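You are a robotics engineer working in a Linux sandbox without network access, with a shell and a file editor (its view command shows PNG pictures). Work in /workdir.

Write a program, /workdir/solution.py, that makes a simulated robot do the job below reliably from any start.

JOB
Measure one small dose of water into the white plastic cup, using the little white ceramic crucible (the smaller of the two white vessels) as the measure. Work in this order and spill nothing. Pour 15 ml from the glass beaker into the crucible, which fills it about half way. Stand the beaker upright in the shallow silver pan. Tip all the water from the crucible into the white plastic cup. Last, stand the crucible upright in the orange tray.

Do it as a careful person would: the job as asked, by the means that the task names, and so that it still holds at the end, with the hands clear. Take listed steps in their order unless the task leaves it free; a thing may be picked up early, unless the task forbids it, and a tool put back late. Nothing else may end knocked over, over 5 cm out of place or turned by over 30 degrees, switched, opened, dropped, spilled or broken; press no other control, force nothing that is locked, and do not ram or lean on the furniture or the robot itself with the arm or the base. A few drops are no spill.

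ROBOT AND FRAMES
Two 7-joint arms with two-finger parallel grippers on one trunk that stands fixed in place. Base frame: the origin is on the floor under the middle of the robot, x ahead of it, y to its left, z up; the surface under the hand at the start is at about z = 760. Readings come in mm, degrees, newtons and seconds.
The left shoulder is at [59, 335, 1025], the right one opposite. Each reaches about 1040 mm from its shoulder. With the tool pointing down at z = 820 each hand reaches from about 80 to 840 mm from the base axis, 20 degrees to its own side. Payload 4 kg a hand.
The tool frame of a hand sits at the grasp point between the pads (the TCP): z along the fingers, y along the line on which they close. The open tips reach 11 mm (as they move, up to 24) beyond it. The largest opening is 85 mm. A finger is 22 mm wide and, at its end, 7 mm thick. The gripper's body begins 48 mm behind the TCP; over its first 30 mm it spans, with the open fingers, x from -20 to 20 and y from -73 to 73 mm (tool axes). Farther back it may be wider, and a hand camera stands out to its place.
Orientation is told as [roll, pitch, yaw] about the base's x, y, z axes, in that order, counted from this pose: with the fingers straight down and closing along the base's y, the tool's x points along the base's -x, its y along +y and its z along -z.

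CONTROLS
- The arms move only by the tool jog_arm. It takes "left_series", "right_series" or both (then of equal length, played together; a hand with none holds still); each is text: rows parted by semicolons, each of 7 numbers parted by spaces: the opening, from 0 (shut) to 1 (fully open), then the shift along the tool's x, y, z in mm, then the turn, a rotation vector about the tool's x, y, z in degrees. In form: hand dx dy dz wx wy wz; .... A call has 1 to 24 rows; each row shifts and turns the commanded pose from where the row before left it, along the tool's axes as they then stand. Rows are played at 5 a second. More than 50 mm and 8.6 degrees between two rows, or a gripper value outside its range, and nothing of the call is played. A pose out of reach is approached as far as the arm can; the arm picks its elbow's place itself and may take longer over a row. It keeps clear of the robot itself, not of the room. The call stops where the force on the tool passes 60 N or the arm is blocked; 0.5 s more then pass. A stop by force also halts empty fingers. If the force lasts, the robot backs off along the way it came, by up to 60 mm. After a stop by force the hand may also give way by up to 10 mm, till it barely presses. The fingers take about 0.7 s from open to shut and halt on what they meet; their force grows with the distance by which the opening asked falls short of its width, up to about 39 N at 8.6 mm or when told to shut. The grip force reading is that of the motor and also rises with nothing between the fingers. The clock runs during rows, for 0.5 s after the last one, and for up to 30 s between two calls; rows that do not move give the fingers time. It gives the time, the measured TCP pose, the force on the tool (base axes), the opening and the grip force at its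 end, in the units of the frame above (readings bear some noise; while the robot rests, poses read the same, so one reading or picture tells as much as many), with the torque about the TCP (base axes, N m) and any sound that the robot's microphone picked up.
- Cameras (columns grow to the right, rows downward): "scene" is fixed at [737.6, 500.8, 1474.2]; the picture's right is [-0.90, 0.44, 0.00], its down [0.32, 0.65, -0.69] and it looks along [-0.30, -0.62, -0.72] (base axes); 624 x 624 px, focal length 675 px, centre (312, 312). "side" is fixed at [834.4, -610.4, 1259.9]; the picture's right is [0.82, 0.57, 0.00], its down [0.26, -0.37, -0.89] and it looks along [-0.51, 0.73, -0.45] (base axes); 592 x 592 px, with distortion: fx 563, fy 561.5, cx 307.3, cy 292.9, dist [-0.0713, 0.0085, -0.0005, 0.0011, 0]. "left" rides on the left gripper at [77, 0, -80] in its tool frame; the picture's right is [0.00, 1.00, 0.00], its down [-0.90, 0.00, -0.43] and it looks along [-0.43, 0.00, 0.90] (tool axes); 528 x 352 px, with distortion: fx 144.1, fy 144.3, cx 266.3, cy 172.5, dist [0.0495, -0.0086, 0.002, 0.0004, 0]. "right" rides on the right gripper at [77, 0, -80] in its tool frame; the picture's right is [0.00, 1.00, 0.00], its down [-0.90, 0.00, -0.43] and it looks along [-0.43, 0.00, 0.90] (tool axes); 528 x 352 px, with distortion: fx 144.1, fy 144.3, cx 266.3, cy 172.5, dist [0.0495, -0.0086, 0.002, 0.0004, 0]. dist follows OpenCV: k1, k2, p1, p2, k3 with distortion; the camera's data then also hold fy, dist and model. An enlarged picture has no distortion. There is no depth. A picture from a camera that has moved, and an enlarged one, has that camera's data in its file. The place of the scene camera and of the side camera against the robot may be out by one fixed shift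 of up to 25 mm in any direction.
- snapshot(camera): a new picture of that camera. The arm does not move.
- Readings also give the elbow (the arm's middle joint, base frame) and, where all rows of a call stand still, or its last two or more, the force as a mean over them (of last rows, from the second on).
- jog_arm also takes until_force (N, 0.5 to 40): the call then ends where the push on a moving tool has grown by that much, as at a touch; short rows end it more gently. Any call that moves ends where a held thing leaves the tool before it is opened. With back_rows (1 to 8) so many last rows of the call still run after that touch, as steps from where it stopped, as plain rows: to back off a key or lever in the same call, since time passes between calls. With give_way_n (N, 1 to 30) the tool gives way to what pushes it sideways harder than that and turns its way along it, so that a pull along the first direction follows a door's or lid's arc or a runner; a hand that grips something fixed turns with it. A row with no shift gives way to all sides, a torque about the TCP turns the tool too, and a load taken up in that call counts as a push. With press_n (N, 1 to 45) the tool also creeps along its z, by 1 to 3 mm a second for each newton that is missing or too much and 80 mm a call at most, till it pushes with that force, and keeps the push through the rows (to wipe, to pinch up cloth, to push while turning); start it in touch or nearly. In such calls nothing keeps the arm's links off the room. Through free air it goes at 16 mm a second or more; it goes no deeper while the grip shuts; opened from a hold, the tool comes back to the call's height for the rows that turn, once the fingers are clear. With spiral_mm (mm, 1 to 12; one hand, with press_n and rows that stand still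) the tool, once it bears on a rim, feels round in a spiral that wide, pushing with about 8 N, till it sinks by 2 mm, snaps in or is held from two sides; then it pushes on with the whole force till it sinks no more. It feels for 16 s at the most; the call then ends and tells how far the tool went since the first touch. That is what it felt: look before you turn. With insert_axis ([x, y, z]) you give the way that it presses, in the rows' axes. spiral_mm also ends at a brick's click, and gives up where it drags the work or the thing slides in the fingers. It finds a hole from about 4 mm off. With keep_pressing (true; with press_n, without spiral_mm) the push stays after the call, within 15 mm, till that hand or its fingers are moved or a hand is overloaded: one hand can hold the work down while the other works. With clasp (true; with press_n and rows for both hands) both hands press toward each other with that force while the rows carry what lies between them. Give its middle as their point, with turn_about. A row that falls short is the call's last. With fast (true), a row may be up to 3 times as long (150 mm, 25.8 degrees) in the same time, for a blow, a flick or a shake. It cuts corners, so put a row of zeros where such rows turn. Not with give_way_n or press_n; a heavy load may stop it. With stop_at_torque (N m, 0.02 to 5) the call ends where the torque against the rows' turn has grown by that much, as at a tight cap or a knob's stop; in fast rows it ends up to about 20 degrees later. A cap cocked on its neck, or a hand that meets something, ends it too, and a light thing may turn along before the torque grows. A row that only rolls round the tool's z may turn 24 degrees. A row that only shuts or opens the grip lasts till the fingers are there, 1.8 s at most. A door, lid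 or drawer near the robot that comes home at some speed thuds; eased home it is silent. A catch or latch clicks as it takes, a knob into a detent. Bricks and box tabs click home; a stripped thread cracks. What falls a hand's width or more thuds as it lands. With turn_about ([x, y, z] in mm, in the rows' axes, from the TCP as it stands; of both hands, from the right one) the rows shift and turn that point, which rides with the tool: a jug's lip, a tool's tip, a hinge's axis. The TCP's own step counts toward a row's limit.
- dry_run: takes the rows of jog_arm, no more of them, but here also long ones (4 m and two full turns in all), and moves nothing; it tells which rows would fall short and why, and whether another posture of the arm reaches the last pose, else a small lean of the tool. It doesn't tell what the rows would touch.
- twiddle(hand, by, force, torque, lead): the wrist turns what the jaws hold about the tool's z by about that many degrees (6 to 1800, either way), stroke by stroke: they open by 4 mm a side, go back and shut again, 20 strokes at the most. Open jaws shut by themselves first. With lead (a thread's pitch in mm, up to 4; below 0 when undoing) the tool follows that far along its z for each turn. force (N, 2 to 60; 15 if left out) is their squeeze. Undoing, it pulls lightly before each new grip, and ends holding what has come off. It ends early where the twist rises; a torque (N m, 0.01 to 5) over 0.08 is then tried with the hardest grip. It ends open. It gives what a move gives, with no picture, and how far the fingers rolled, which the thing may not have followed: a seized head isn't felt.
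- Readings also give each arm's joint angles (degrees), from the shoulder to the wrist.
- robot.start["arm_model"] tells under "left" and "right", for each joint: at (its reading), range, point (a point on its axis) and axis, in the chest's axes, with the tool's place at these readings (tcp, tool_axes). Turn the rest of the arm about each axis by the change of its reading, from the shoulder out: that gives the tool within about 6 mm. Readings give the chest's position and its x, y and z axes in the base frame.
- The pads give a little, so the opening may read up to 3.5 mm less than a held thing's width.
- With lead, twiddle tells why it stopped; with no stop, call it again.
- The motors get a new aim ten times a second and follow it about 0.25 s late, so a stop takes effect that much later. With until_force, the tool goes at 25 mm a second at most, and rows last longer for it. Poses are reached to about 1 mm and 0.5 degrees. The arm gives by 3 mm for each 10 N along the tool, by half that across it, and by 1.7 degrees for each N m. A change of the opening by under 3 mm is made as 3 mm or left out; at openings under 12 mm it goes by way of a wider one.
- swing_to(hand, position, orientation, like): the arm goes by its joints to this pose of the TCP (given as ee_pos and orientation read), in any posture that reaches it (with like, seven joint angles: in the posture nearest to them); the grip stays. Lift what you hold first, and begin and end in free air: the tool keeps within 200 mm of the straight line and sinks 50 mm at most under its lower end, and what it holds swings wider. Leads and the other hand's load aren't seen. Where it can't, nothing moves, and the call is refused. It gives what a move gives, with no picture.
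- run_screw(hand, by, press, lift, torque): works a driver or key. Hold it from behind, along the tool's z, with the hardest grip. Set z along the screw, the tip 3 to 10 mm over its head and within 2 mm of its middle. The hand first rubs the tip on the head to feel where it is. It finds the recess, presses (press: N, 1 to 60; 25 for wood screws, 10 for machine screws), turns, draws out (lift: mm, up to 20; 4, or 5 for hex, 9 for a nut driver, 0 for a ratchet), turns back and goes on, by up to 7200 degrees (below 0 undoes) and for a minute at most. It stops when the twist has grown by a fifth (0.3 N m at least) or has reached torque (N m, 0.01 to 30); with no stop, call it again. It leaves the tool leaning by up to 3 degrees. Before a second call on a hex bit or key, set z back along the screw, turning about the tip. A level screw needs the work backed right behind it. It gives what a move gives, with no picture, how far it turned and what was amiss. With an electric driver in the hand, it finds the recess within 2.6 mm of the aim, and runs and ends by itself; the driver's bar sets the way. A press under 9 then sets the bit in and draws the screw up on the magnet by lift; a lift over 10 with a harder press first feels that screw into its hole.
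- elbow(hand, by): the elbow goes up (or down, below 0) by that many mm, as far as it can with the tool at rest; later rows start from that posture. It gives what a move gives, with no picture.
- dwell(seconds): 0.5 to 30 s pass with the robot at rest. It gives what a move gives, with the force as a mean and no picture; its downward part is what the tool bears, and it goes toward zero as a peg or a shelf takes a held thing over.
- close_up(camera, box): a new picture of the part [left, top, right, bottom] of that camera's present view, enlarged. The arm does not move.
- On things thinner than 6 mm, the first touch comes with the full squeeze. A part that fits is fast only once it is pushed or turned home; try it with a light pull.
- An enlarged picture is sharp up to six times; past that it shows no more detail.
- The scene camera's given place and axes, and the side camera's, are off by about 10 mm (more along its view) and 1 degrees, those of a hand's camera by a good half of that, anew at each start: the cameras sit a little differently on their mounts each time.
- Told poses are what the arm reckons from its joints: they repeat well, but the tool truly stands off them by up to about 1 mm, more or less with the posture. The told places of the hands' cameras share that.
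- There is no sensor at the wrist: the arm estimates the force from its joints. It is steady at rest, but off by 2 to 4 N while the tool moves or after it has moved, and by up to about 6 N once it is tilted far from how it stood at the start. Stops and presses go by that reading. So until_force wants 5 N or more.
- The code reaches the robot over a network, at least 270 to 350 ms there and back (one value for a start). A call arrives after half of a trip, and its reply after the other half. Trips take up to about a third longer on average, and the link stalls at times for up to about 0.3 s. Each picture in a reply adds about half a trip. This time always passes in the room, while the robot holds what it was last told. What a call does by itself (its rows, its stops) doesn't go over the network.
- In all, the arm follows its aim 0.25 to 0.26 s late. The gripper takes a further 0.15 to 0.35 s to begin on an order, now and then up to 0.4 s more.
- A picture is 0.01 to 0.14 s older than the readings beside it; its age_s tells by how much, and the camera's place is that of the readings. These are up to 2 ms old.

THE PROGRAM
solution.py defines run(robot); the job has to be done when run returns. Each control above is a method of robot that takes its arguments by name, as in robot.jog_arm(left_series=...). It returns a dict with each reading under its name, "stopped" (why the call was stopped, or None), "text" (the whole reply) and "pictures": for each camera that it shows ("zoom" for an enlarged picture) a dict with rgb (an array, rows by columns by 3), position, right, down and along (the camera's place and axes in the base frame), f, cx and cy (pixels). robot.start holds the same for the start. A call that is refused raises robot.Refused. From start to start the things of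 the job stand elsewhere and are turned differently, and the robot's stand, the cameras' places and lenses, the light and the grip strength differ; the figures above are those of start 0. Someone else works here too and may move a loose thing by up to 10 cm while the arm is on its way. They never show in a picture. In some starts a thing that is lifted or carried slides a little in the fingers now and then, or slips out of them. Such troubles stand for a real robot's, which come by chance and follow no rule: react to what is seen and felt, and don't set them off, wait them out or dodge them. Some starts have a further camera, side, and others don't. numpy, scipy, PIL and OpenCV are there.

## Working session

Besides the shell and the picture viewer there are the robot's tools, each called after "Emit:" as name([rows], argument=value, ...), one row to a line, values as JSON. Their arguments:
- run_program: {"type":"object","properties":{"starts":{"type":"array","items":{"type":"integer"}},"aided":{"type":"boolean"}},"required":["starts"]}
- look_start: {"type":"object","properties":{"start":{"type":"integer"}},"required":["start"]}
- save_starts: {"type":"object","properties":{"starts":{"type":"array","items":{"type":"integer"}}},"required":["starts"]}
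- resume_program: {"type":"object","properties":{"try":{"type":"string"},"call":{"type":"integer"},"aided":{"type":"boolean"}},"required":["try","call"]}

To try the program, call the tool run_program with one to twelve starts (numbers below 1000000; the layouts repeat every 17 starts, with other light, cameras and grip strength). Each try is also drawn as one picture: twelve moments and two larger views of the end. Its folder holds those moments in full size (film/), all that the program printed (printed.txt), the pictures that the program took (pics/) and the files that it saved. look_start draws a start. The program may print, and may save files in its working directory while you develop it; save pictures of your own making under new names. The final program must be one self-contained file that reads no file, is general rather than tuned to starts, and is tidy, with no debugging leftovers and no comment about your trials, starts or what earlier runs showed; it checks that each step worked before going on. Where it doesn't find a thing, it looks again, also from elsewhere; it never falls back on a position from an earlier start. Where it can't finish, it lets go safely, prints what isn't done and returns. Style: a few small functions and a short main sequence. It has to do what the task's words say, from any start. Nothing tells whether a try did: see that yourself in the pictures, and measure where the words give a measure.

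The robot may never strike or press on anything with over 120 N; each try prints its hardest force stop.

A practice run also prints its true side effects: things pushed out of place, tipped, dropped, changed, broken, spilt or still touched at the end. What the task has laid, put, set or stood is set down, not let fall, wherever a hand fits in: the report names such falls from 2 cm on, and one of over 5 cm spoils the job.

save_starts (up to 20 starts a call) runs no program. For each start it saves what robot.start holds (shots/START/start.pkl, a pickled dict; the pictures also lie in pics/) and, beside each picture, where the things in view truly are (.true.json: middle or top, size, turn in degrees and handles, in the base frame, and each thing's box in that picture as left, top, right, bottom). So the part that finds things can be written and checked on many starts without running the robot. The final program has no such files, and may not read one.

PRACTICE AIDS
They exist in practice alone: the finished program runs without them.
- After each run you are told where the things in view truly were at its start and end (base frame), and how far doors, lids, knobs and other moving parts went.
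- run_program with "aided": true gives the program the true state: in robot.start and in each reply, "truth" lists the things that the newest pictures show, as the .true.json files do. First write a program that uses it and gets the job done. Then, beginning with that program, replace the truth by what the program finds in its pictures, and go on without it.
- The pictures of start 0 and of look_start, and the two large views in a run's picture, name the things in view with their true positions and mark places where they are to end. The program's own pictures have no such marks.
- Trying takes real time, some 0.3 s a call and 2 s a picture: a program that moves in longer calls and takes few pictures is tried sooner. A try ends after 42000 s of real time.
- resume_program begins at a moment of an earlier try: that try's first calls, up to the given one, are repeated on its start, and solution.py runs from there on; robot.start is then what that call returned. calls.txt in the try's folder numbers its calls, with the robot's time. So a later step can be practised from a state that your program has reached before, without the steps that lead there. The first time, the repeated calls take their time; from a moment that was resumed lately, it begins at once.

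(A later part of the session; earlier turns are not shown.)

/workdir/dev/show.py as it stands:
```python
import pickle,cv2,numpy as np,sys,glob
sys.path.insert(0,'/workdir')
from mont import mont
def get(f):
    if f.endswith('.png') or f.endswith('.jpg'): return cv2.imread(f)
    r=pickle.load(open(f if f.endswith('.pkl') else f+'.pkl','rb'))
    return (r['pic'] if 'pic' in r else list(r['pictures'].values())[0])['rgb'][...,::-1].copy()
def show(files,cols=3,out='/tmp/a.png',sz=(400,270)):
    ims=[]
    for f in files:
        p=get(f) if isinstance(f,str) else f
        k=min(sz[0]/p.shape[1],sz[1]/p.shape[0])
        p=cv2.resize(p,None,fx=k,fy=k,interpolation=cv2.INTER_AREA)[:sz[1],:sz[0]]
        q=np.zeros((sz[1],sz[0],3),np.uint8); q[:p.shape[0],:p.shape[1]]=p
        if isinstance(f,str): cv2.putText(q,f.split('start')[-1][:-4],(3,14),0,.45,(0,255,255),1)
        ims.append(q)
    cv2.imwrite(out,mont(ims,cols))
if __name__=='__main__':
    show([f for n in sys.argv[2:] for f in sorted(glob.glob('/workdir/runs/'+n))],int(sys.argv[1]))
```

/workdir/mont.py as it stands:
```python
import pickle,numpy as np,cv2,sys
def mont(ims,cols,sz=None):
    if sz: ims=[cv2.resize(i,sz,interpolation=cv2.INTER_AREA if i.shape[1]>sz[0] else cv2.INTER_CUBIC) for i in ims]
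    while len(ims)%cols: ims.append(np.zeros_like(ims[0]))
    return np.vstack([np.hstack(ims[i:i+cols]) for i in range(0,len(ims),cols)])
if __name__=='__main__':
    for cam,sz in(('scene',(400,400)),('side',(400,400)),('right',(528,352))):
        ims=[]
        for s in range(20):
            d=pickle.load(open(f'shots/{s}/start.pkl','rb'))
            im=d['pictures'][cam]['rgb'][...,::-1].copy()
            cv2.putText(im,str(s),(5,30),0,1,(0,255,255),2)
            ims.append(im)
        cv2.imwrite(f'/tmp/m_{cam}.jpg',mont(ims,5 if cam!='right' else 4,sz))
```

```bash
cd /workdir; for s in 103 116 117; do echo == $s; grep -v '^[0-9]* [0-9]* survey' runs/019_start$s/ev.txt | cut -c1-150 | sed -n '5,22p'; done; for s in 102 105 107 109 110 111 114 115 27; do echo == $s $(grep 'BURST\|measure_out CONTENT' runs/019_start$s/ev.txt | cut -d' ' -f4- | tr '\n' ' ' | sed 's/CONTENT/C/g;s/BURST/B/g') lvl $(grep -o 'lvl [0-9.]*' runs/019_start$s/ev.txt | cut -c5-) $(grep -m1 'measure_out grip.*/[34][0-9]' runs/019_start$s/ev.txt | grep -o 'tilt.*') $(grep ' plan' runs/019_start$s/ev.txt | sed -n 5p | grep -o 'left\|right\|lean [0-9]*'); done; grep -h 'stand.*tray' runs/019_start{105,107,109,111}/ev.txt | cut -c1-120
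```

```text
== 103
60 123  plan right cost 1.51 lee 8 lean 0 (0 h201) (20 h171) (0 h171)
65 138 take sight r beaker OK sc 0.57 [ 417.4 -218.7] err [-0.4  0.6] dz -1.0 head -159/-160 depth None
67 140 take sight r beaker OK sc 0.56 [ 417.7 -218.6] err [-0.1  0.7] dz -0.8 head -159/-160 depth None
70 147 take sight r beaker OK sc 0.43 [ 418.9 -217.9] err [1.  1.4] dz 0.4 head -159/-160 depth None
73 152 take grip beaker sc 0.39 slide [1.8 0.  1.8] tw 0 w 69.9 err [ 1.7 -1.1  1.3] tilt 0/0 lvl 45.2
75 154 take grip beaker sc 0.39 slide [2.1 0.  1.7] tw 0 w 69.9 err [ 1.9 -1.8  1.5] tilt 0/0 lvl 45.2
77 157 take grip beaker sc 0.40 slide [1.8 0.  1.5] tw 0 w 69.9 err [ 1.9 -0.7  2. ] tilt 0/0 lvl 45.2
77 157  plan right cost 1.11 lee 8 lean 0 (20 h171) (0 h171)
83 170 measure_out sight r crucible OK sc 0.37 [549.9  53. ] err [-1.1 -0. ] dz -0.0 
84 170 measure_out grip beaker sc 0.38 slide [2.4 0.  2.3] tw 0 w 69.9 err [2.8 0.4 1.9] tilt 0/0 lvl 44.7
86 174 measure_out grip beaker sc 0.39 slide [1.7 0.  1.9] tw 0 w 69.9 err [2.9 0.  1.6] tilt 30/30 
89 180 measure_out sight r crucible no sc 0.19 [549.9  53. ] err [-1.1 -0. ]  
89 180 measure_out RAISE Moved the crucible is not where it was
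92 186 find sight r crucible OK sc 0.32 [549.6  52.9] err [-1.4 -0.1] dz 0.1 
92 186  plan right cost 1.07 lee 8 lean 0 (0 h171) (0 h171)
95 190 measure_out sight r crucible OK sc 0.26 [551.3  54.7] err [0.3 1.7] dz -7.8 
96 190 measure_out grip beaker sc 0.38 slide [2.  0.  2.5] tw 0 w 69.9 err [ 2.2 -1.4  1.4] tilt 0/-0 lvl 45.0
98 194 measure_out grip beaker sc 0.40 slide [2.1 0.  2. ] tw 0 w 69.9 err [ 3.1 -1.   2.2] tilt 29/30 
== 116
64 127  plan right cost 0.89 lee 16 lean 20 (20 h189) (0 h114) (20 h84)
71 146 take sight r beaker OK sc 0.65 [393.7 -64.8] err [-0.3 -1.3] dz 1.4 head -168/-168 depth None
73 148 take sight r beaker OK sc 0.63 [393.5 -64.7] err [-0.5 -1.1] dz 1.5 head -168/-168 depth None
76 154 take sight r beaker no sc 0.22 [393.5 -64.7] err [-0.5 -1.1]  
76 154 take RAISE Moved the beaker is not where it was
79 158 find sight r beaker OK sc 0.66 [393.5 -64.7] err [-0.5 -1.2] dz 1.3 head -168/-168 depth None
79 158  plan right cost 0.75 lee 18 lean 20 (0 h192) (0 h117) (20 h87)
83 167 take sight r beaker OK sc 0.65 [393.5 -64.8] err [-0.5 -1.2] dz 1.2 head -168/-168 depth None
85 169 take sight r beaker OK sc 0.65 [393.6 -64.9] err [-0.3 -1.3] dz 1.4 head -168/-168 depth None
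88 175 take sight r beaker no sc 0.23 [393.6 -64.9] err [-0.3 -1.3]  
88 175 take RAISE Moved the beaker is not where it was
91 179 find sight r beaker OK sc 0.63 [393.7 -64.8] err [-0.3 -1.2] dz 1.1 head -168/-168 depth None
91 179  plan right cost 0.76 lee 18 lean 20 (0 h192) (0 h102) (20 h102)
95 188 take sight r beaker OK sc 0.64 [393.4 -65. ] err [-0.5 -1.4] dz 1.2 head -168/-168 depth None
97 190 take sight r beaker OK sc 0.66 [393.5 -64.8] err [-0.4 -1.3] dz 1.6 head -168/-168 depth None
100 196 take sight r beaker no sc 0.22 [393.5 -64.8] err [-0.4 -1.3]  
100 196 take RAISE Moved the beaker is not where it was
103 201 find sight r beaker OK sc 0.66 [393.5 -64.8] err [-0.5 -1.3] dz 1.3 head -168/-168 depth None
== 117
58 116  plan right cost 1.78 lee 9 lean 10 (20 h171) (0 h156) (20 h21)
64 132 take sight r beaker OK sc 0.62 [ 637.2 -234.1] err [-0.7  0.2] dz -0.4 head 171/171 depth None
66 134 take sight r beaker OK sc 0.63 [ 637.3 -234.2] err [-0.6  0.1] dz -0.1 head 171/171 depth None
69 140 take sight r beaker OK sc 0.50 [ 638.2 -234.3] err [ 0.2 -0. ] dz 1.8 head 171/171 depth None
72 145 take grip beaker sc 0.47 slide [1.9 0.  0.9] tw 0 w 69.8 err [ 3.1 -0.1  1.8] tilt 0/0 lvl 44.8
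74 148 take grip beaker sc 0.50 slide [1.4 0.  0.8] tw 0 w 69.8 err [2.4 0.1 1.8] tilt 0/0 lvl 44.8
76 150 take grip beaker sc 0.48 slide [1.7 0.  1.6] tw 3 w 69.8 err [ 2.6 -1.   1.8] tilt 1/0 lvl 44.8
76 150  plan right cost 1.18 lee 9 lean 10 (0 h140) (20 h20)
79 158 measure_out sight r crucible OK sc 0.49 [488.7 -95.5] err [-1.3 -0.5] dz 0.9 
80 158 measure_out grip beaker sc 0.46 slide [1.6 0.  1.5] tw 3 w 69.8 err [ 3.2 -1.   1.4] tilt 1/0 lvl 45.6
82 164 measure_out grip beaker sc 0.43 slide [1.9 0.  0.6] tw 3 w 69.8 err [2.  0.9 0.9] tilt 30/30 
85 169 measure_out sight r crucible OK sc 0.41 [488.6 -95.9] err [-1.4 -0.9] dz 0.4 
85 169 measure_out CONTENT 0.0 11.2(2)
== 102 C 0.0 27.8(-1) B [7.5 7.9 8.2 8.5 8.8 9.1] brim 50.0 [45.4 45.6] C 16.3 10.6(116) lvl 45.4 45.6 45.6 45.6 50.7 50.7 tilt 30/30 left lean 30
== 105 C 0.0 30.6(-5) B [7.5 7.9 8.2 8.5 8.8 9.1] brim 49.9 [45.4] C 12.7 14.8(112) B [5.9 6.1] brim 52.1 [49.1] C 14.5 12.6(113) lvl 45.4 45.4 45.4 45.2 50.7 50.5 tilt 29/30 right lean 40
== 107 C 0.0 29.8(2) B [7.5 7.9 8.2 8.5 8.8 9.1] brim 50.0 [45.6] C 16.8 10.0(120) lvl 45.6 45.6 45.6 45.2 50.7 50.5 tilt 30/30 right lean 30
== 109 C 0.0 26.1(-1) B [7.5 7.9 8.2 8.5 8.8 9.1] brim 49.8 [45.2] C 9.8 18.3(108) B [7.2 7.5 7.8] brim 51.5 [48.1] C 14.3 12.9(120) lvl 45.2 45.2 45.2 45.0 52.4 52.6 tilt 41/41 right lean 30
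== 110 C 0.0 31.9(-2) B [7.5 7.9 8.2 8.5 8.8 9.1] brim 50.0 [45.4 45.6] C 17.0 9.8(96) lvl 45.6 45.6 45.4 45.6 50.9 50.7 tilt 30/30 right lean 30
== 111 C 0.0 12.2(2) B [7.5 7.9 8.2 8.5 8.8 9.1] brim 49.9 [45.2 45.4] C 17.9 8.8(119) lvl 45.4 45.2 45.4 45.2 51.3 50.9 tilt 30/30 right lean 10
== 114 C 0.0 26.9(-1) B [7.5 7.9 8.2 8.5 8.8 9.1] brim 49.9 [45.2 45.4] C 15.7 11.3(126) lvl 45.2 45.4 45.4 45.8 50.4 50.7 tilt 30/30 left lean 30
== 115 C 0.0 31.4(2) B [7.5 7.9 8.2 8.5 8.8 9.1] brim 49.9 [45.2 45.4 45.6] C 11.6 16.1(118) B [6. 6.2 6.4] brim 52.0 [48.8] C 14.4 12.7(119) lvl 45.2 45.4 45.6 45.4 50.4 50.4 tilt 29/30 left lean 20
== 27 C 0.0 17.4(0) B [7.5 7.9 8.2 8.5 8.8 9.1] brim 50.0 [45.4 45.6] C 15.5 11.5(103) lvl 45.4 45.6 45.6 45.8 50.0 50.2 tilt 30/30 left lean 30
167 345 stand sight l tray OK sc 0.88 [697.3 166.5] err [ 0.3 -0.5] dz 0.0 
167 345 stand RAISE Moved the tray is not where it was
173 351 stand sight l tray OK sc 0.88 [697.5 166.1] err [ 0.5 -0.9] dz 0.0 
186 373 stand/find sight l tray OK sc 0.88 [697.7 166. ] err [ 0.7 -1. ] dz 0.0 
161 331 stand sight l tray OK sc 0.90 [790.1 191.2] err [0.1 0.2] dz 0.0 
161 331 stand RAISE Moved the tray is not where it was
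167 338 stand sight l tray OK sc 0.90 [790.1 191.2] err [0.1 0.2] dz 0.0 
180 360 stand/find sight l tray OK sc 0.90 [790.4 191.4] err [0.4 0.4] dz 0.0 
161 334 stand sight l tray OK sc 0.87 [672.3 125. ] err [ 0.3 -3. ] dz 0.0 
161 334 stand RAISE Moved the tray is not where it was
167 340 stand sight l tray OK sc 0.88 [672.4 125. ] err [ 0.4 -3. ] dz 0.0 
180 362 stand/find sight l tray OK sc 0.87 [672.6 124.9] err [ 0.6 -3.1] dz 0.0 
159 340 stand sight l tray OK sc 0.91 [793.8 129.3] err [1.8 1.3] dz 0.0 
159 340 stand RAISE Moved the tray is not where it was
165 346 stand sight l tray OK sc 0.91 [793.8 129.5] err [1.8 1.5] dz 0.0 
178 369 stand/find sight l tray OK sc 0.98 [795.5 128.7] err [2.5 0.7] dz 0.0 
```

```bash
cd /workdir && python3 dev/show.py 4 '019_start103/p08[39]*.pkl' '019_start103/p09[25]*cruc*.pkl' '019_start116/p07[36]*.pkl' '019_start102/p*take_left_beaker.pkl' && ls runs/019_start102/p*take_left_beaker.pkl | wc -l; grep -h 'survey.*tray' runs/019_start{105,107,109}/ev.txt | cut -c1-100
```

```text
6
13 31 survey sight l tray OK sc 0.77 [691.6 165.7] err [-5.4 -1.3] dz 0.0 
20 40 survey sight l tray OK sc 0.76 [686.9 162.8] err [-10.1  -4.2] dz 0.0 
26 47 survey sight l tray OK sc 0.83 [693.  163.8] err [-4.  -3.2] dz 0.0 
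38 69 survey sight r tray OK sc 0.53 [705.7 182.2] err [ 8.7 15.2] dz 0.0 
45 78 survey sight r tray no sc -1.00 [705.7 182.2] err [ 8.7 15.2]  
52 85 survey sight r tray OK sc 0.75 [704.1 180. ] err [ 7.1 13. ] dz 0.0 
11 27 survey sight l tray OK sc 0.96 [783.5 191. ] err [-6.5  0. ] dz 0.0 
17 36 survey sight l tray no sc -1.00 [783.5 191. ] err [-6.5  0. ]  
23 43 survey sight l tray OK sc 0.68 [809.4 196.4] err [19.4  5.4] dz 0.0 
34 65 survey sight r tray no sc -1.45 [809.4 196.4] err [19.4  5.4]  
41 74 survey sight r tray no sc -1.00 [809.4 196.4] err [19.4  5.4]  
47 82 survey sight r tray no sc -2.29 [809.4 196.4] err [19.4  5.4]  
0 0 survey guess tray [662.  92.] [672. 128.]
12 30 survey guess tray [664.  96.] [672. 128.]
13 30 survey sight l tray OK sc 0.79 [678.  131.2] err [6.  3.2] dz 0.0 
20 39 survey sight l tray OK sc 0.60 [687.6 124.7] err [15.6 -3.3] dz 0.0 
25 46 survey sight l tray OK sc 0.75 [679.5 120. ] err [ 7.5 -8. ] dz 0.0 
36 67 survey sight r tray OK sc 0.83 [673.9 133.3] err [1.9 5.3] dz 0.0 
42 76 survey sight r tray no sc -1.00 [673.9 133.3] err [1.9 5.3]  
49 83 survey sight r tray OK sc 0.64 [660.5 114.3] err [-11.5 -13.7] dz 0.0 
```

View /tmp/a.png

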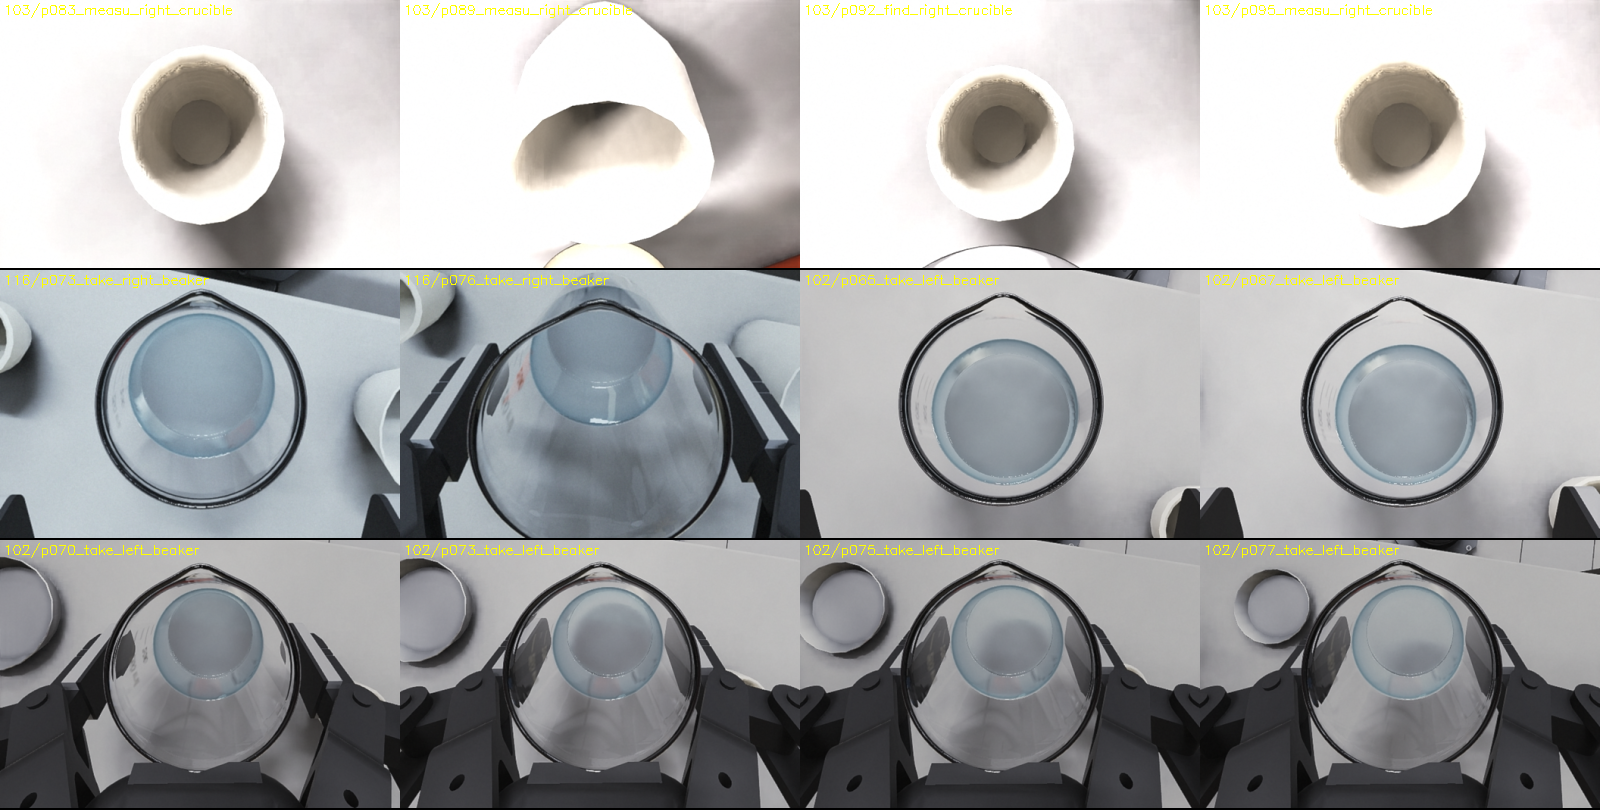

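```bash
cd /workdir; ls dev dev/parts; wc -l dev/parts/*; cat dev/parts/10_base.py dev/parts/20_arm.py
```

```text
dev:
E.pkl
G.pkl
__pycache__
bench.py
build.sh
cal1.py
coarse.py
coarse2.py
collect.py
d2.py
data.py
diag.py
ed1.py
ed2.py
ed3.py
ed4.py
ed5.py
ed6.py
geo.py
harness.py
ik.py
inh.py
inh2.py
lvl.py
lvl2.py
lvl3.py
lvl4.py
lvl5.py
ov.py
ov2.py
ov3.py
parts
piv.py
piv2.py
piv3.py
plandiag.py
plandiag2.py
plantest.py
pourx.py
pourx2.py
prof.py
prof2.py
prof3.py
prof4.py
pt2.py
queue.txt
results.txt
ring2.py
room.py
show.py
sol.py
spout.py
stub_harness.py
sub.py
tray.py
tri.py
tw.py
vis.py
vis2.py
vis3.py
vis4.py
vis5.py
vis6.py
x.py

dev/parts:
10_base.py
20_arm.py
30_vision.py
40_plan.py
50_look.py
60_job.py
  170 dev/parts/10_base.py
  169 dev/parts/20_arm.py
  158 dev/parts/30_vision.py
  160 dev/parts/40_plan.py
  127 dev/parts/50_look.py
  229 dev/parts/60_job.py
 1013 total
"""Measure 15 ml of water into the plastic cup, with the crucible as the measure.

Units are mm, ml and degrees. A pose is [x, y, z, heading, lean]: the hand's camera is on the
side of the compass heading, and the fingers lean that way from straight down. A vessel is held
with its pouring side toward the camera, so lessening the lean tips it.
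"""
from contextlib import suppress
from dataclasses import dataclass, field, replace
from itertools import product
from typing import Callable

import cv2
import numpy as np
from scipy.optimize import least_squares
from scipy.signal import fftconvolve
from scipy.spatial.transform import Rotation

DOSE = 15.0
CRUCIBLE_VOLUME = 26.3
TABLE = 760.0
UP = np.array([0.0, 0.0, 1.0])
ALOFT = 910.0           # height at which the fingers, and what they hold, pass over everything
REST = np.array([330, 420, 1000, 0, 0])     # of the left hand; the right hand's poses are mirrored
REST_JOINTS = [-25, 0, -5, 115, 0, 64, 19]
READY = np.array([400, 150, ALOFT, -45, 5])
WORK_AREA = (300, -370), (870, 380)
TOUR = np.array([[490, 130, ALOFT, 0, 30], [390, 140, ALOFT, -85, 15], [380, 140, 950, -165, 0]])
ANGLES = np.arange(0, 360, 3.0)
AROUND = np.stack([np.cos(np.radians(ANGLES)), np.sin(np.radians(ANGLES)), 0 * ANGLES], 1)
FAINT = 0.012           # change of log brightness, per cell of a grid, that begins to count as an edge
SURE = 0.25             # the score from which a rim counts as found
FAR = 3000.0
KEEP_OUT = np.array([   # boxes as two corners, with room for where the robot stands
    [[-FAR, -FAR, 0], [FAR, FAR, TABLE - 8]],       # desk
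    [[860, -FAR, 0], [FAR, FAR, FAR]],              # wall
    [[485, -540, 1280], [FAR, 170, FAR]],           # wall cabinet
    [[730, -FAR, 0], [FAR, -365, 1095]],            # monitor
    [[430, -FAR, 0], [FAR, -315, 790]],             # keyboard
    [[250, 690, 0], [FAR, FAR, 1250]],              # instruments on the bench
    [[-FAR, -FAR, 0], [160, FAR, 880]],             # the robot's beam
    [[-60, -50, 0], [50, 50, FAR]]])                # the robot's mast


class Trouble(Exception):
    """A step did not work."""


class Moved(Trouble):
    """The thing that the arm was heading for is not where it was last seen."""


class Slipped(Trouble):
    """The vessel does not sit well in the hand."""


@dataclass(eq=False)
class Thing:
    """An open vessel: its shape, and what was last seen of it."""
    name: str
    radius: float = 0.0         # of the rim's middle line, or of the tray's corners
    height: float = 0.0
    wall: float = 0.0           # width of the rim
    floor: float = 0.0          # height of the surface inside
    spout: float = 0.0          # how far it juts out
    half: tuple = (0.0, 0.0)    # half lengths of the straight sides
    bore: float = 0.0           # inner radius at the rim
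    taper: float = 0.0          # how much that shrinks with each mm of depth
    hold: float = 0.0           # how far below the rim the fingers take it
    xy: np.ndarray = None
    foot: float = 0.0           # height of what it stands on
    heading: float = 0.0        # of the spout or of the long side
    spout_votes: np.ndarray = 0
    depths: list = field(default_factory=list)      # readings of how far its water lies below the rim

    @property
    def top(self):
        return np.r_[self.xy, TABLE + self.foot + self.height]

    @property
    def gape(self):
        """How far the fingers open to take it or to let it go."""
        return min(85, 2 * self.radius + 17)

    @property
    def depth(self):
        """How far its water lies below the rim; over half full until that has been seen."""
        return np.median(self.depths or 0.42 * self.height)

    @property
    def brim(self):
        """The tilt at which the water reaches the lip."""
        return np.degrees(np.arctan2(self.depth, self.radius + self.spout))

    def room(self, depth):
        """The volume from the rim down to this depth."""
        narrow = self.bore - self.taper * depth
        return np.pi * depth * (self.bore ** 2 + self.bore * narrow + narrow ** 2) / 3000

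    def outline(self, angles, spout_at):
        """The rim's radius at these angles; plain if it is not known where the spout is."""
        return self.radius + (0 * angles if spout_at is None else
                              self.spout * np.exp(-(wrap(angles - spout_at) / 13) ** 2))

    def outside(self, points):
        """How far outside the rim the points lie, seen from above."""
        offset = points - self.top
        x, y = (abs(offset @ flat(self.heading + turn)) - half for turn, half in zip((0, 90), self.half))
        return np.hypot(np.maximum(x, 0), np.maximum(y, 0)) + np.minimum(np.maximum(x, y), 0) - self.radius

    def distance(self, points):
        """From the points to the wall."""
        return np.hypot(np.maximum(abs(self.outside(points)) - self.wall / 2, 0),
                        np.maximum(points[..., 2] - self.top[2], 0))


@dataclass
class Grip:
    """How a vessel sits in the hand."""
    thing: Thing
    lean: float                 # the hand's lean at which the vessel is upright
    rim: np.ndarray             # the middle of its rim, in tool axes
    twist: float = 0.0          # how far its spout is turned away from the heading

    @property
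    def up(self):
        """The vessel's axis, in tool axes."""
        return tool_axes(np.array([0, self.lean]))[2]

    def pose(self, rim, heading, tilt=0.0):
        """The pose that puts the middle of the rim at this point."""
        turn = np.array([heading, self.lean - tilt])
        return np.r_[rim - tool_axes(turn) @ self.rim, turn]

    def above(self, xy, height, heading):
        """The pose that holds the vessel upright with its foot this high over the table."""
        return self.pose(np.r_[xy, TABLE + height + self.thing.height], heading)


def flat(heading):
    angle = np.radians(heading)
    return np.stack([np.cos(angle), np.sin(angle), 0 * angle], -1)


def bearing(vector):
    return np.degrees(np.arctan2(vector[1], vector[0]))


def wrap(angle):
    return (angle + 180) % 360 - 180


def cos_sin(angle):
    return np.cos(np.radians(angle)), np.sin(np.radians(angle))


def tool_axes(pose):
    """The tool's axes, as columns, for poses that end in heading and lean."""
    ahead, (cos, sin) = flat(pose[..., -2]), cos_sin(pose[..., -1:])
    x, z = cos * ahead + sin * UP, sin * ahead - cos * UP
    return np.stack([x, np.cross(z, x), z], -1)


def backed_off(pose, distance):
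    return pose - np.r_[tool_axes(pose)[:, 2] * distance, 0, 0]


def at_height(pose, z):
    return np.r_[pose[:2], z, pose[3:]]


class Arm:
    """One arm: its readings, its moves, and a model to rehearse them on."""

    def __init__(self, robot, side, things):
        self.robot, self.side, self.things, self.reading = robot, side, things, robot.start
        self.model = {key: np.array(value) for key, value in robot.start["arm_model"][side].items()}
        self.chest = np.array(robot.start["chest position"])
        self.mirror = np.array([1, 1, 1, 1, 1] if side == "left" else [1, -1, 1, -1, 1])
        self.heading = -180.0 * self.mirror[3]
        self.opening, self.grip = 1.0, None
        self.lens = robot.start["pictures"][side]
        self.mount = self.axes.T @ (self.lens["position"] - self.position)
        self.mount_axes = self.axes.T @ np.stack([self.lens[k] for k in ("right", "down", "along")], 1)
        self.mount_error = np.zeros(6)
        bench = [[170, bench_edge(View(robot.start["pictures"]["left"])), 0], [FAR, FAR, 905]]
        other_arm = np.sort([[-FAR, -200, 0], [340, -FAR, FAR]] * self.mirror[:3], 0)
        self.keep_out = np.array([*KEEP_OUT, bench, other_arm])

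    def read(self, name):
        return np.array(self.reading[f"{self.side}_{name}"])

    @property
    def position(self):
        return self.read("ee_pos")

    @property
    def axes(self):
        turn = Rotation.from_euler("xyz", self.read("orientation"), degrees=True)
        return turn.as_matrix() * [-1, 1, -1]

    @property
    def pose(self):
        x, y, z = self.axes.T
        heading = self.heading + wrap(bearing(y) + 90 - self.heading)
        return np.r_[self.position, heading, np.degrees(np.arctan2(x[2], -z[2]))]

    def play(self, poses, **options):
        """One row for each pose, in one call. Tells whether the last pose was reached."""
        position, axes, rows = self.position, self.axes, []
        for pose in poses:
            turn = Rotation.from_matrix(axes.T @ tool_axes(pose)).as_rotvec(degrees=True)
            rows.append(" ".join(f"{v:.3f}" for v in [self.opening, *(pose[:3] - position) @ axes, *turn]))
            position, axes = pose[:3], tool_axes(pose)
        self.reading = self.robot.jog_arm(**{f"{self.side}_series": ";".join(rows)}, **options)
        self.heading = min((pose[3] for pose in poses), key=lambda h: abs(wrap(h - self.pose[3])))
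        return not self.reading["stopped"] and np.abs(self.pose - poses[-1]).max() < 4

    def glide(self, *poses, mm=None, degrees=None, **options):
        """Passes through the poses, easing in and out, at most so far in a row."""
        mm, degrees = mm or (22 if self.grip else 40), degrees or (6 if self.grip else 8)
        path = np.array([self.pose, *poses])
        steps = np.diff(path, axis=0)
        rows = np.maximum(np.linalg.norm(steps[:, :3], axis=1) / mm, np.linalg.norm(steps[:, 3:], axis=1) / degrees)
        marks = np.r_[0, np.cumsum(rows + 1e-6)]
        calls = int(marks[-1] // 14.5) + 1
        ease = np.linspace(0, 1, int(1.5 * marks[-1] / calls) + 3)[1:]
        for call in range(calls):
            times = (call + ease ** 2 * (3 - 2 * ease)) * marks[-1] / calls
            if not self.play(np.stack([np.interp(times, marks, column) for column in path.T], 1), **options):
                return False
        return True

    def go(self, *poses, **options):
        """Goes to each pose in turn."""
        for pose in poses:
            if not (self.glide(pose, **options) or self.glide(pose, **options)):
                raise Trouble(f"the {self.side} arm did not get to {np.round(pose)}")

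    def set_fingers(self, width):
        self.opening = min(1.0, width / 85)
        self.reading = self.robot.jog_arm(**{f"{self.side}_series": f"{self.opening:.3f} 0 0 0 0 0 0;" * 3
                                             + f"{self.opening:.3f} 0 0 0 0 0 0"})

    def swing(self, *postures):
        """Goes through these joint angles while the hand stays."""
        position, orientation = self.position.tolist(), self.read("orientation").tolist()
        for joints in postures:
            self.reading = self.robot.swing_to(hand=self.side, position=position, orientation=orientation,
                                               like=np.ravel(joints).tolist())

    def snapshot(self):
        return View(self.robot.snapshot(camera=self.side)["pictures"][self.side], self.mount_error)

    def close_up(self, centre, radius):
        """An enlarged view of what lies within the radius of the centre; None if that is out of sight."""
        axes = self.axes @ self.mount_axes
        lens = dict(self.lens, position=self.position + self.axes @ self.mount,
                    right=axes[:, 0], down=axes[:, 1], along=axes[:, 2])
        pixels = View(lens, self.mount_error).pixels(centre + radius * AROUND)
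        size = np.array(lens["rgb"].shape[1::-1])
        low, high = np.clip([pixels.min(0), pixels.max(0)], 0, size).astype(int)
        if np.any(high - low < 0.6 * np.ptp(pixels, axis=0)) or np.any(high - low < 12):
            return None
        reply = self.robot.close_up(camera=self.side, box=[*low.tolist(), *high.tolist()])
        return View(reply["pictures"]["zoom"], self.mount_error)

    def chain(self, joints):
        """For rows of joint angles: TCP, tool axes, and a point on and direction of each joint."""
        turn, shift, points, axes = np.eye(3)[None], self.chest[None], [], []
        for point, axis, angle in zip(self.model["point"], self.model["axis"], (joints - self.model["at"]).T):
            cos, sin = cos_sin(angle[:, None, None])
            spin = cos * np.eye(3) + sin * np.cross(np.eye(3), axis) + (1 - cos) * np.outer(axis, axis)
            joint = turn @ point + shift
            turn = turn @ spin
            shift = joint - turn @ point
            points.append(turn @ point + shift)
            axes.append(turn @ axis)
        return (turn @ self.model["tcp"] + shift, turn @ self.model["tool_axes"].T,
                np.stack(points, 1), np.stack(axes, 1))

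    def follow(self, joints, poses, swivel=0.0):
        """The least change of the joints toward the poses that also swivels the elbow by so much."""
        tcp, tool, points, axes = self.chain(joints)
        jacobian = np.concatenate([np.cross(axes, tcp[:, None] - points) / 300, axes], 2)
        turn = np.cross(tool, tool_axes(poses), axis=1).sum(2) / 2
        miss = np.c_[(poses[:, :3] - tcp) / 300, turn]
        across = jacobian.transpose(0, 2, 1)
        inverse = np.linalg.solve(across @ jacobian + 1e-4 * np.eye(6), across)
        change = np.degrees(np.einsum("nkj,nk->nj", inverse, miss))
        if np.any(swivel):
            idle = np.linalg.svd(across)[2][:, -1]
            line = points[:, 5] - points[:, 1]
            rate = np.einsum("nj,njk,nk->n", idle[:, :3], axes[:, :3], line) / np.linalg.norm(line, axis=1)
            change += idle * (swivel * rate / (rate ** 2 + 0.01))[:, None]
        return joints + np.clip(change, -30, 30)

    def swivelled(self, joints, poses, angles):
        """The postures on the way as the elbow swivels round the line from shoulder to wrist."""
        for _ in range(int(np.abs(angles).max() // 10)):
            step = np.clip(angles, -10, 10)
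            joints, angles = self.follow(self.follow(joints, poses, step), poses), angles - step
            yield joints

    def leeway(self, joints, poses, things, width, load):
        """Roughly in mm, how far each posture is from a collision, a joint's limit or falling short."""
        tcp, tool, points, _ = self.chain(joints)
        hand = np.array([[x, y * side, z, radius] for side in (-1, 1) for x, y, z, radius in (
            (0, width / 2 + 3, 8, 9), (0, width / 2 + 7, -15, 13), (0, width / 4 + 28, -55, 24), (68, 22, -165, 30))]
            + [[0, 0, z, 45] for z in (-100, -165, -235)] + [[-48, 0, -110, 28], [*self.mount - [0, 0, 10], 26]])
        hand_points = tcp[:, None] + hand[:, :3] @ tool.transpose(0, 2, 1)
        share = np.array([0, 0.25, 0.5, 0.75, 1])[:, None]
        links = np.concatenate([points[:, 3:4] * (1 - share) + points[:, 5:6] * share,
                                points[:, 3:4] * 0.7 + points[:, 1:2] * 0.3], 1)
        body, radii = np.concatenate([hand_points, links], 1), np.r_[hand[:, 3], [52] * 6]
        gaps = [np.linalg.norm(np.maximum(low - body, 0) + np.maximum(body - high, 0), axis=2) - radii
                for low, high in self.keep_out]
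        gaps += [thing.distance(hand_points) - hand[:, 3] for thing in things]
        if load:
            spots, radius, obstacles = load
            gaps += [thing.distance(tcp[:, None] + spots @ tool.transpose(0, 2, 1)) - radius for thing in obstacles]
        low, high = self.model["range"].T
        gaps += [1.5 * (np.minimum(joints - low, high - joints) - 3), 0.7 * (joints[:, 3:4] - 18)]
        return np.concatenate(gaps, 1).min(1) - 5 * np.maximum(np.linalg.norm(poses[:, :3] - tcp, axis=1) - 4, 0)

    def rehearse(self, joints, swivels, paths, things, width=85, load=None):
        """Simulates paths, each after a swivel of the elbow: end joints, least leeway, joint travel."""
        least, travel = np.full(len(paths), np.inf), np.abs(swivels) * 2
        for joints in self.swivelled(joints, paths[:, 0], swivels):
            pass
        for begin, end in zip(paths.transpose(1, 0, 2), paths.transpose(1, 0, 2)[1:]):
            count = int(np.max(np.abs(end - begin) / [45, 45, 25, 18, 10])) + 1
            for share in np.arange(1, count + 1) / count:
                poses = begin + (end - begin) * share
                before, joints = joints, self.follow(self.follow(joints, poses), poses)
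                travel = travel + np.abs(joints - before).max(1)
                least = np.minimum(least, self.leeway(joints, poses, things, width, load))
        return joints, least, travel
```

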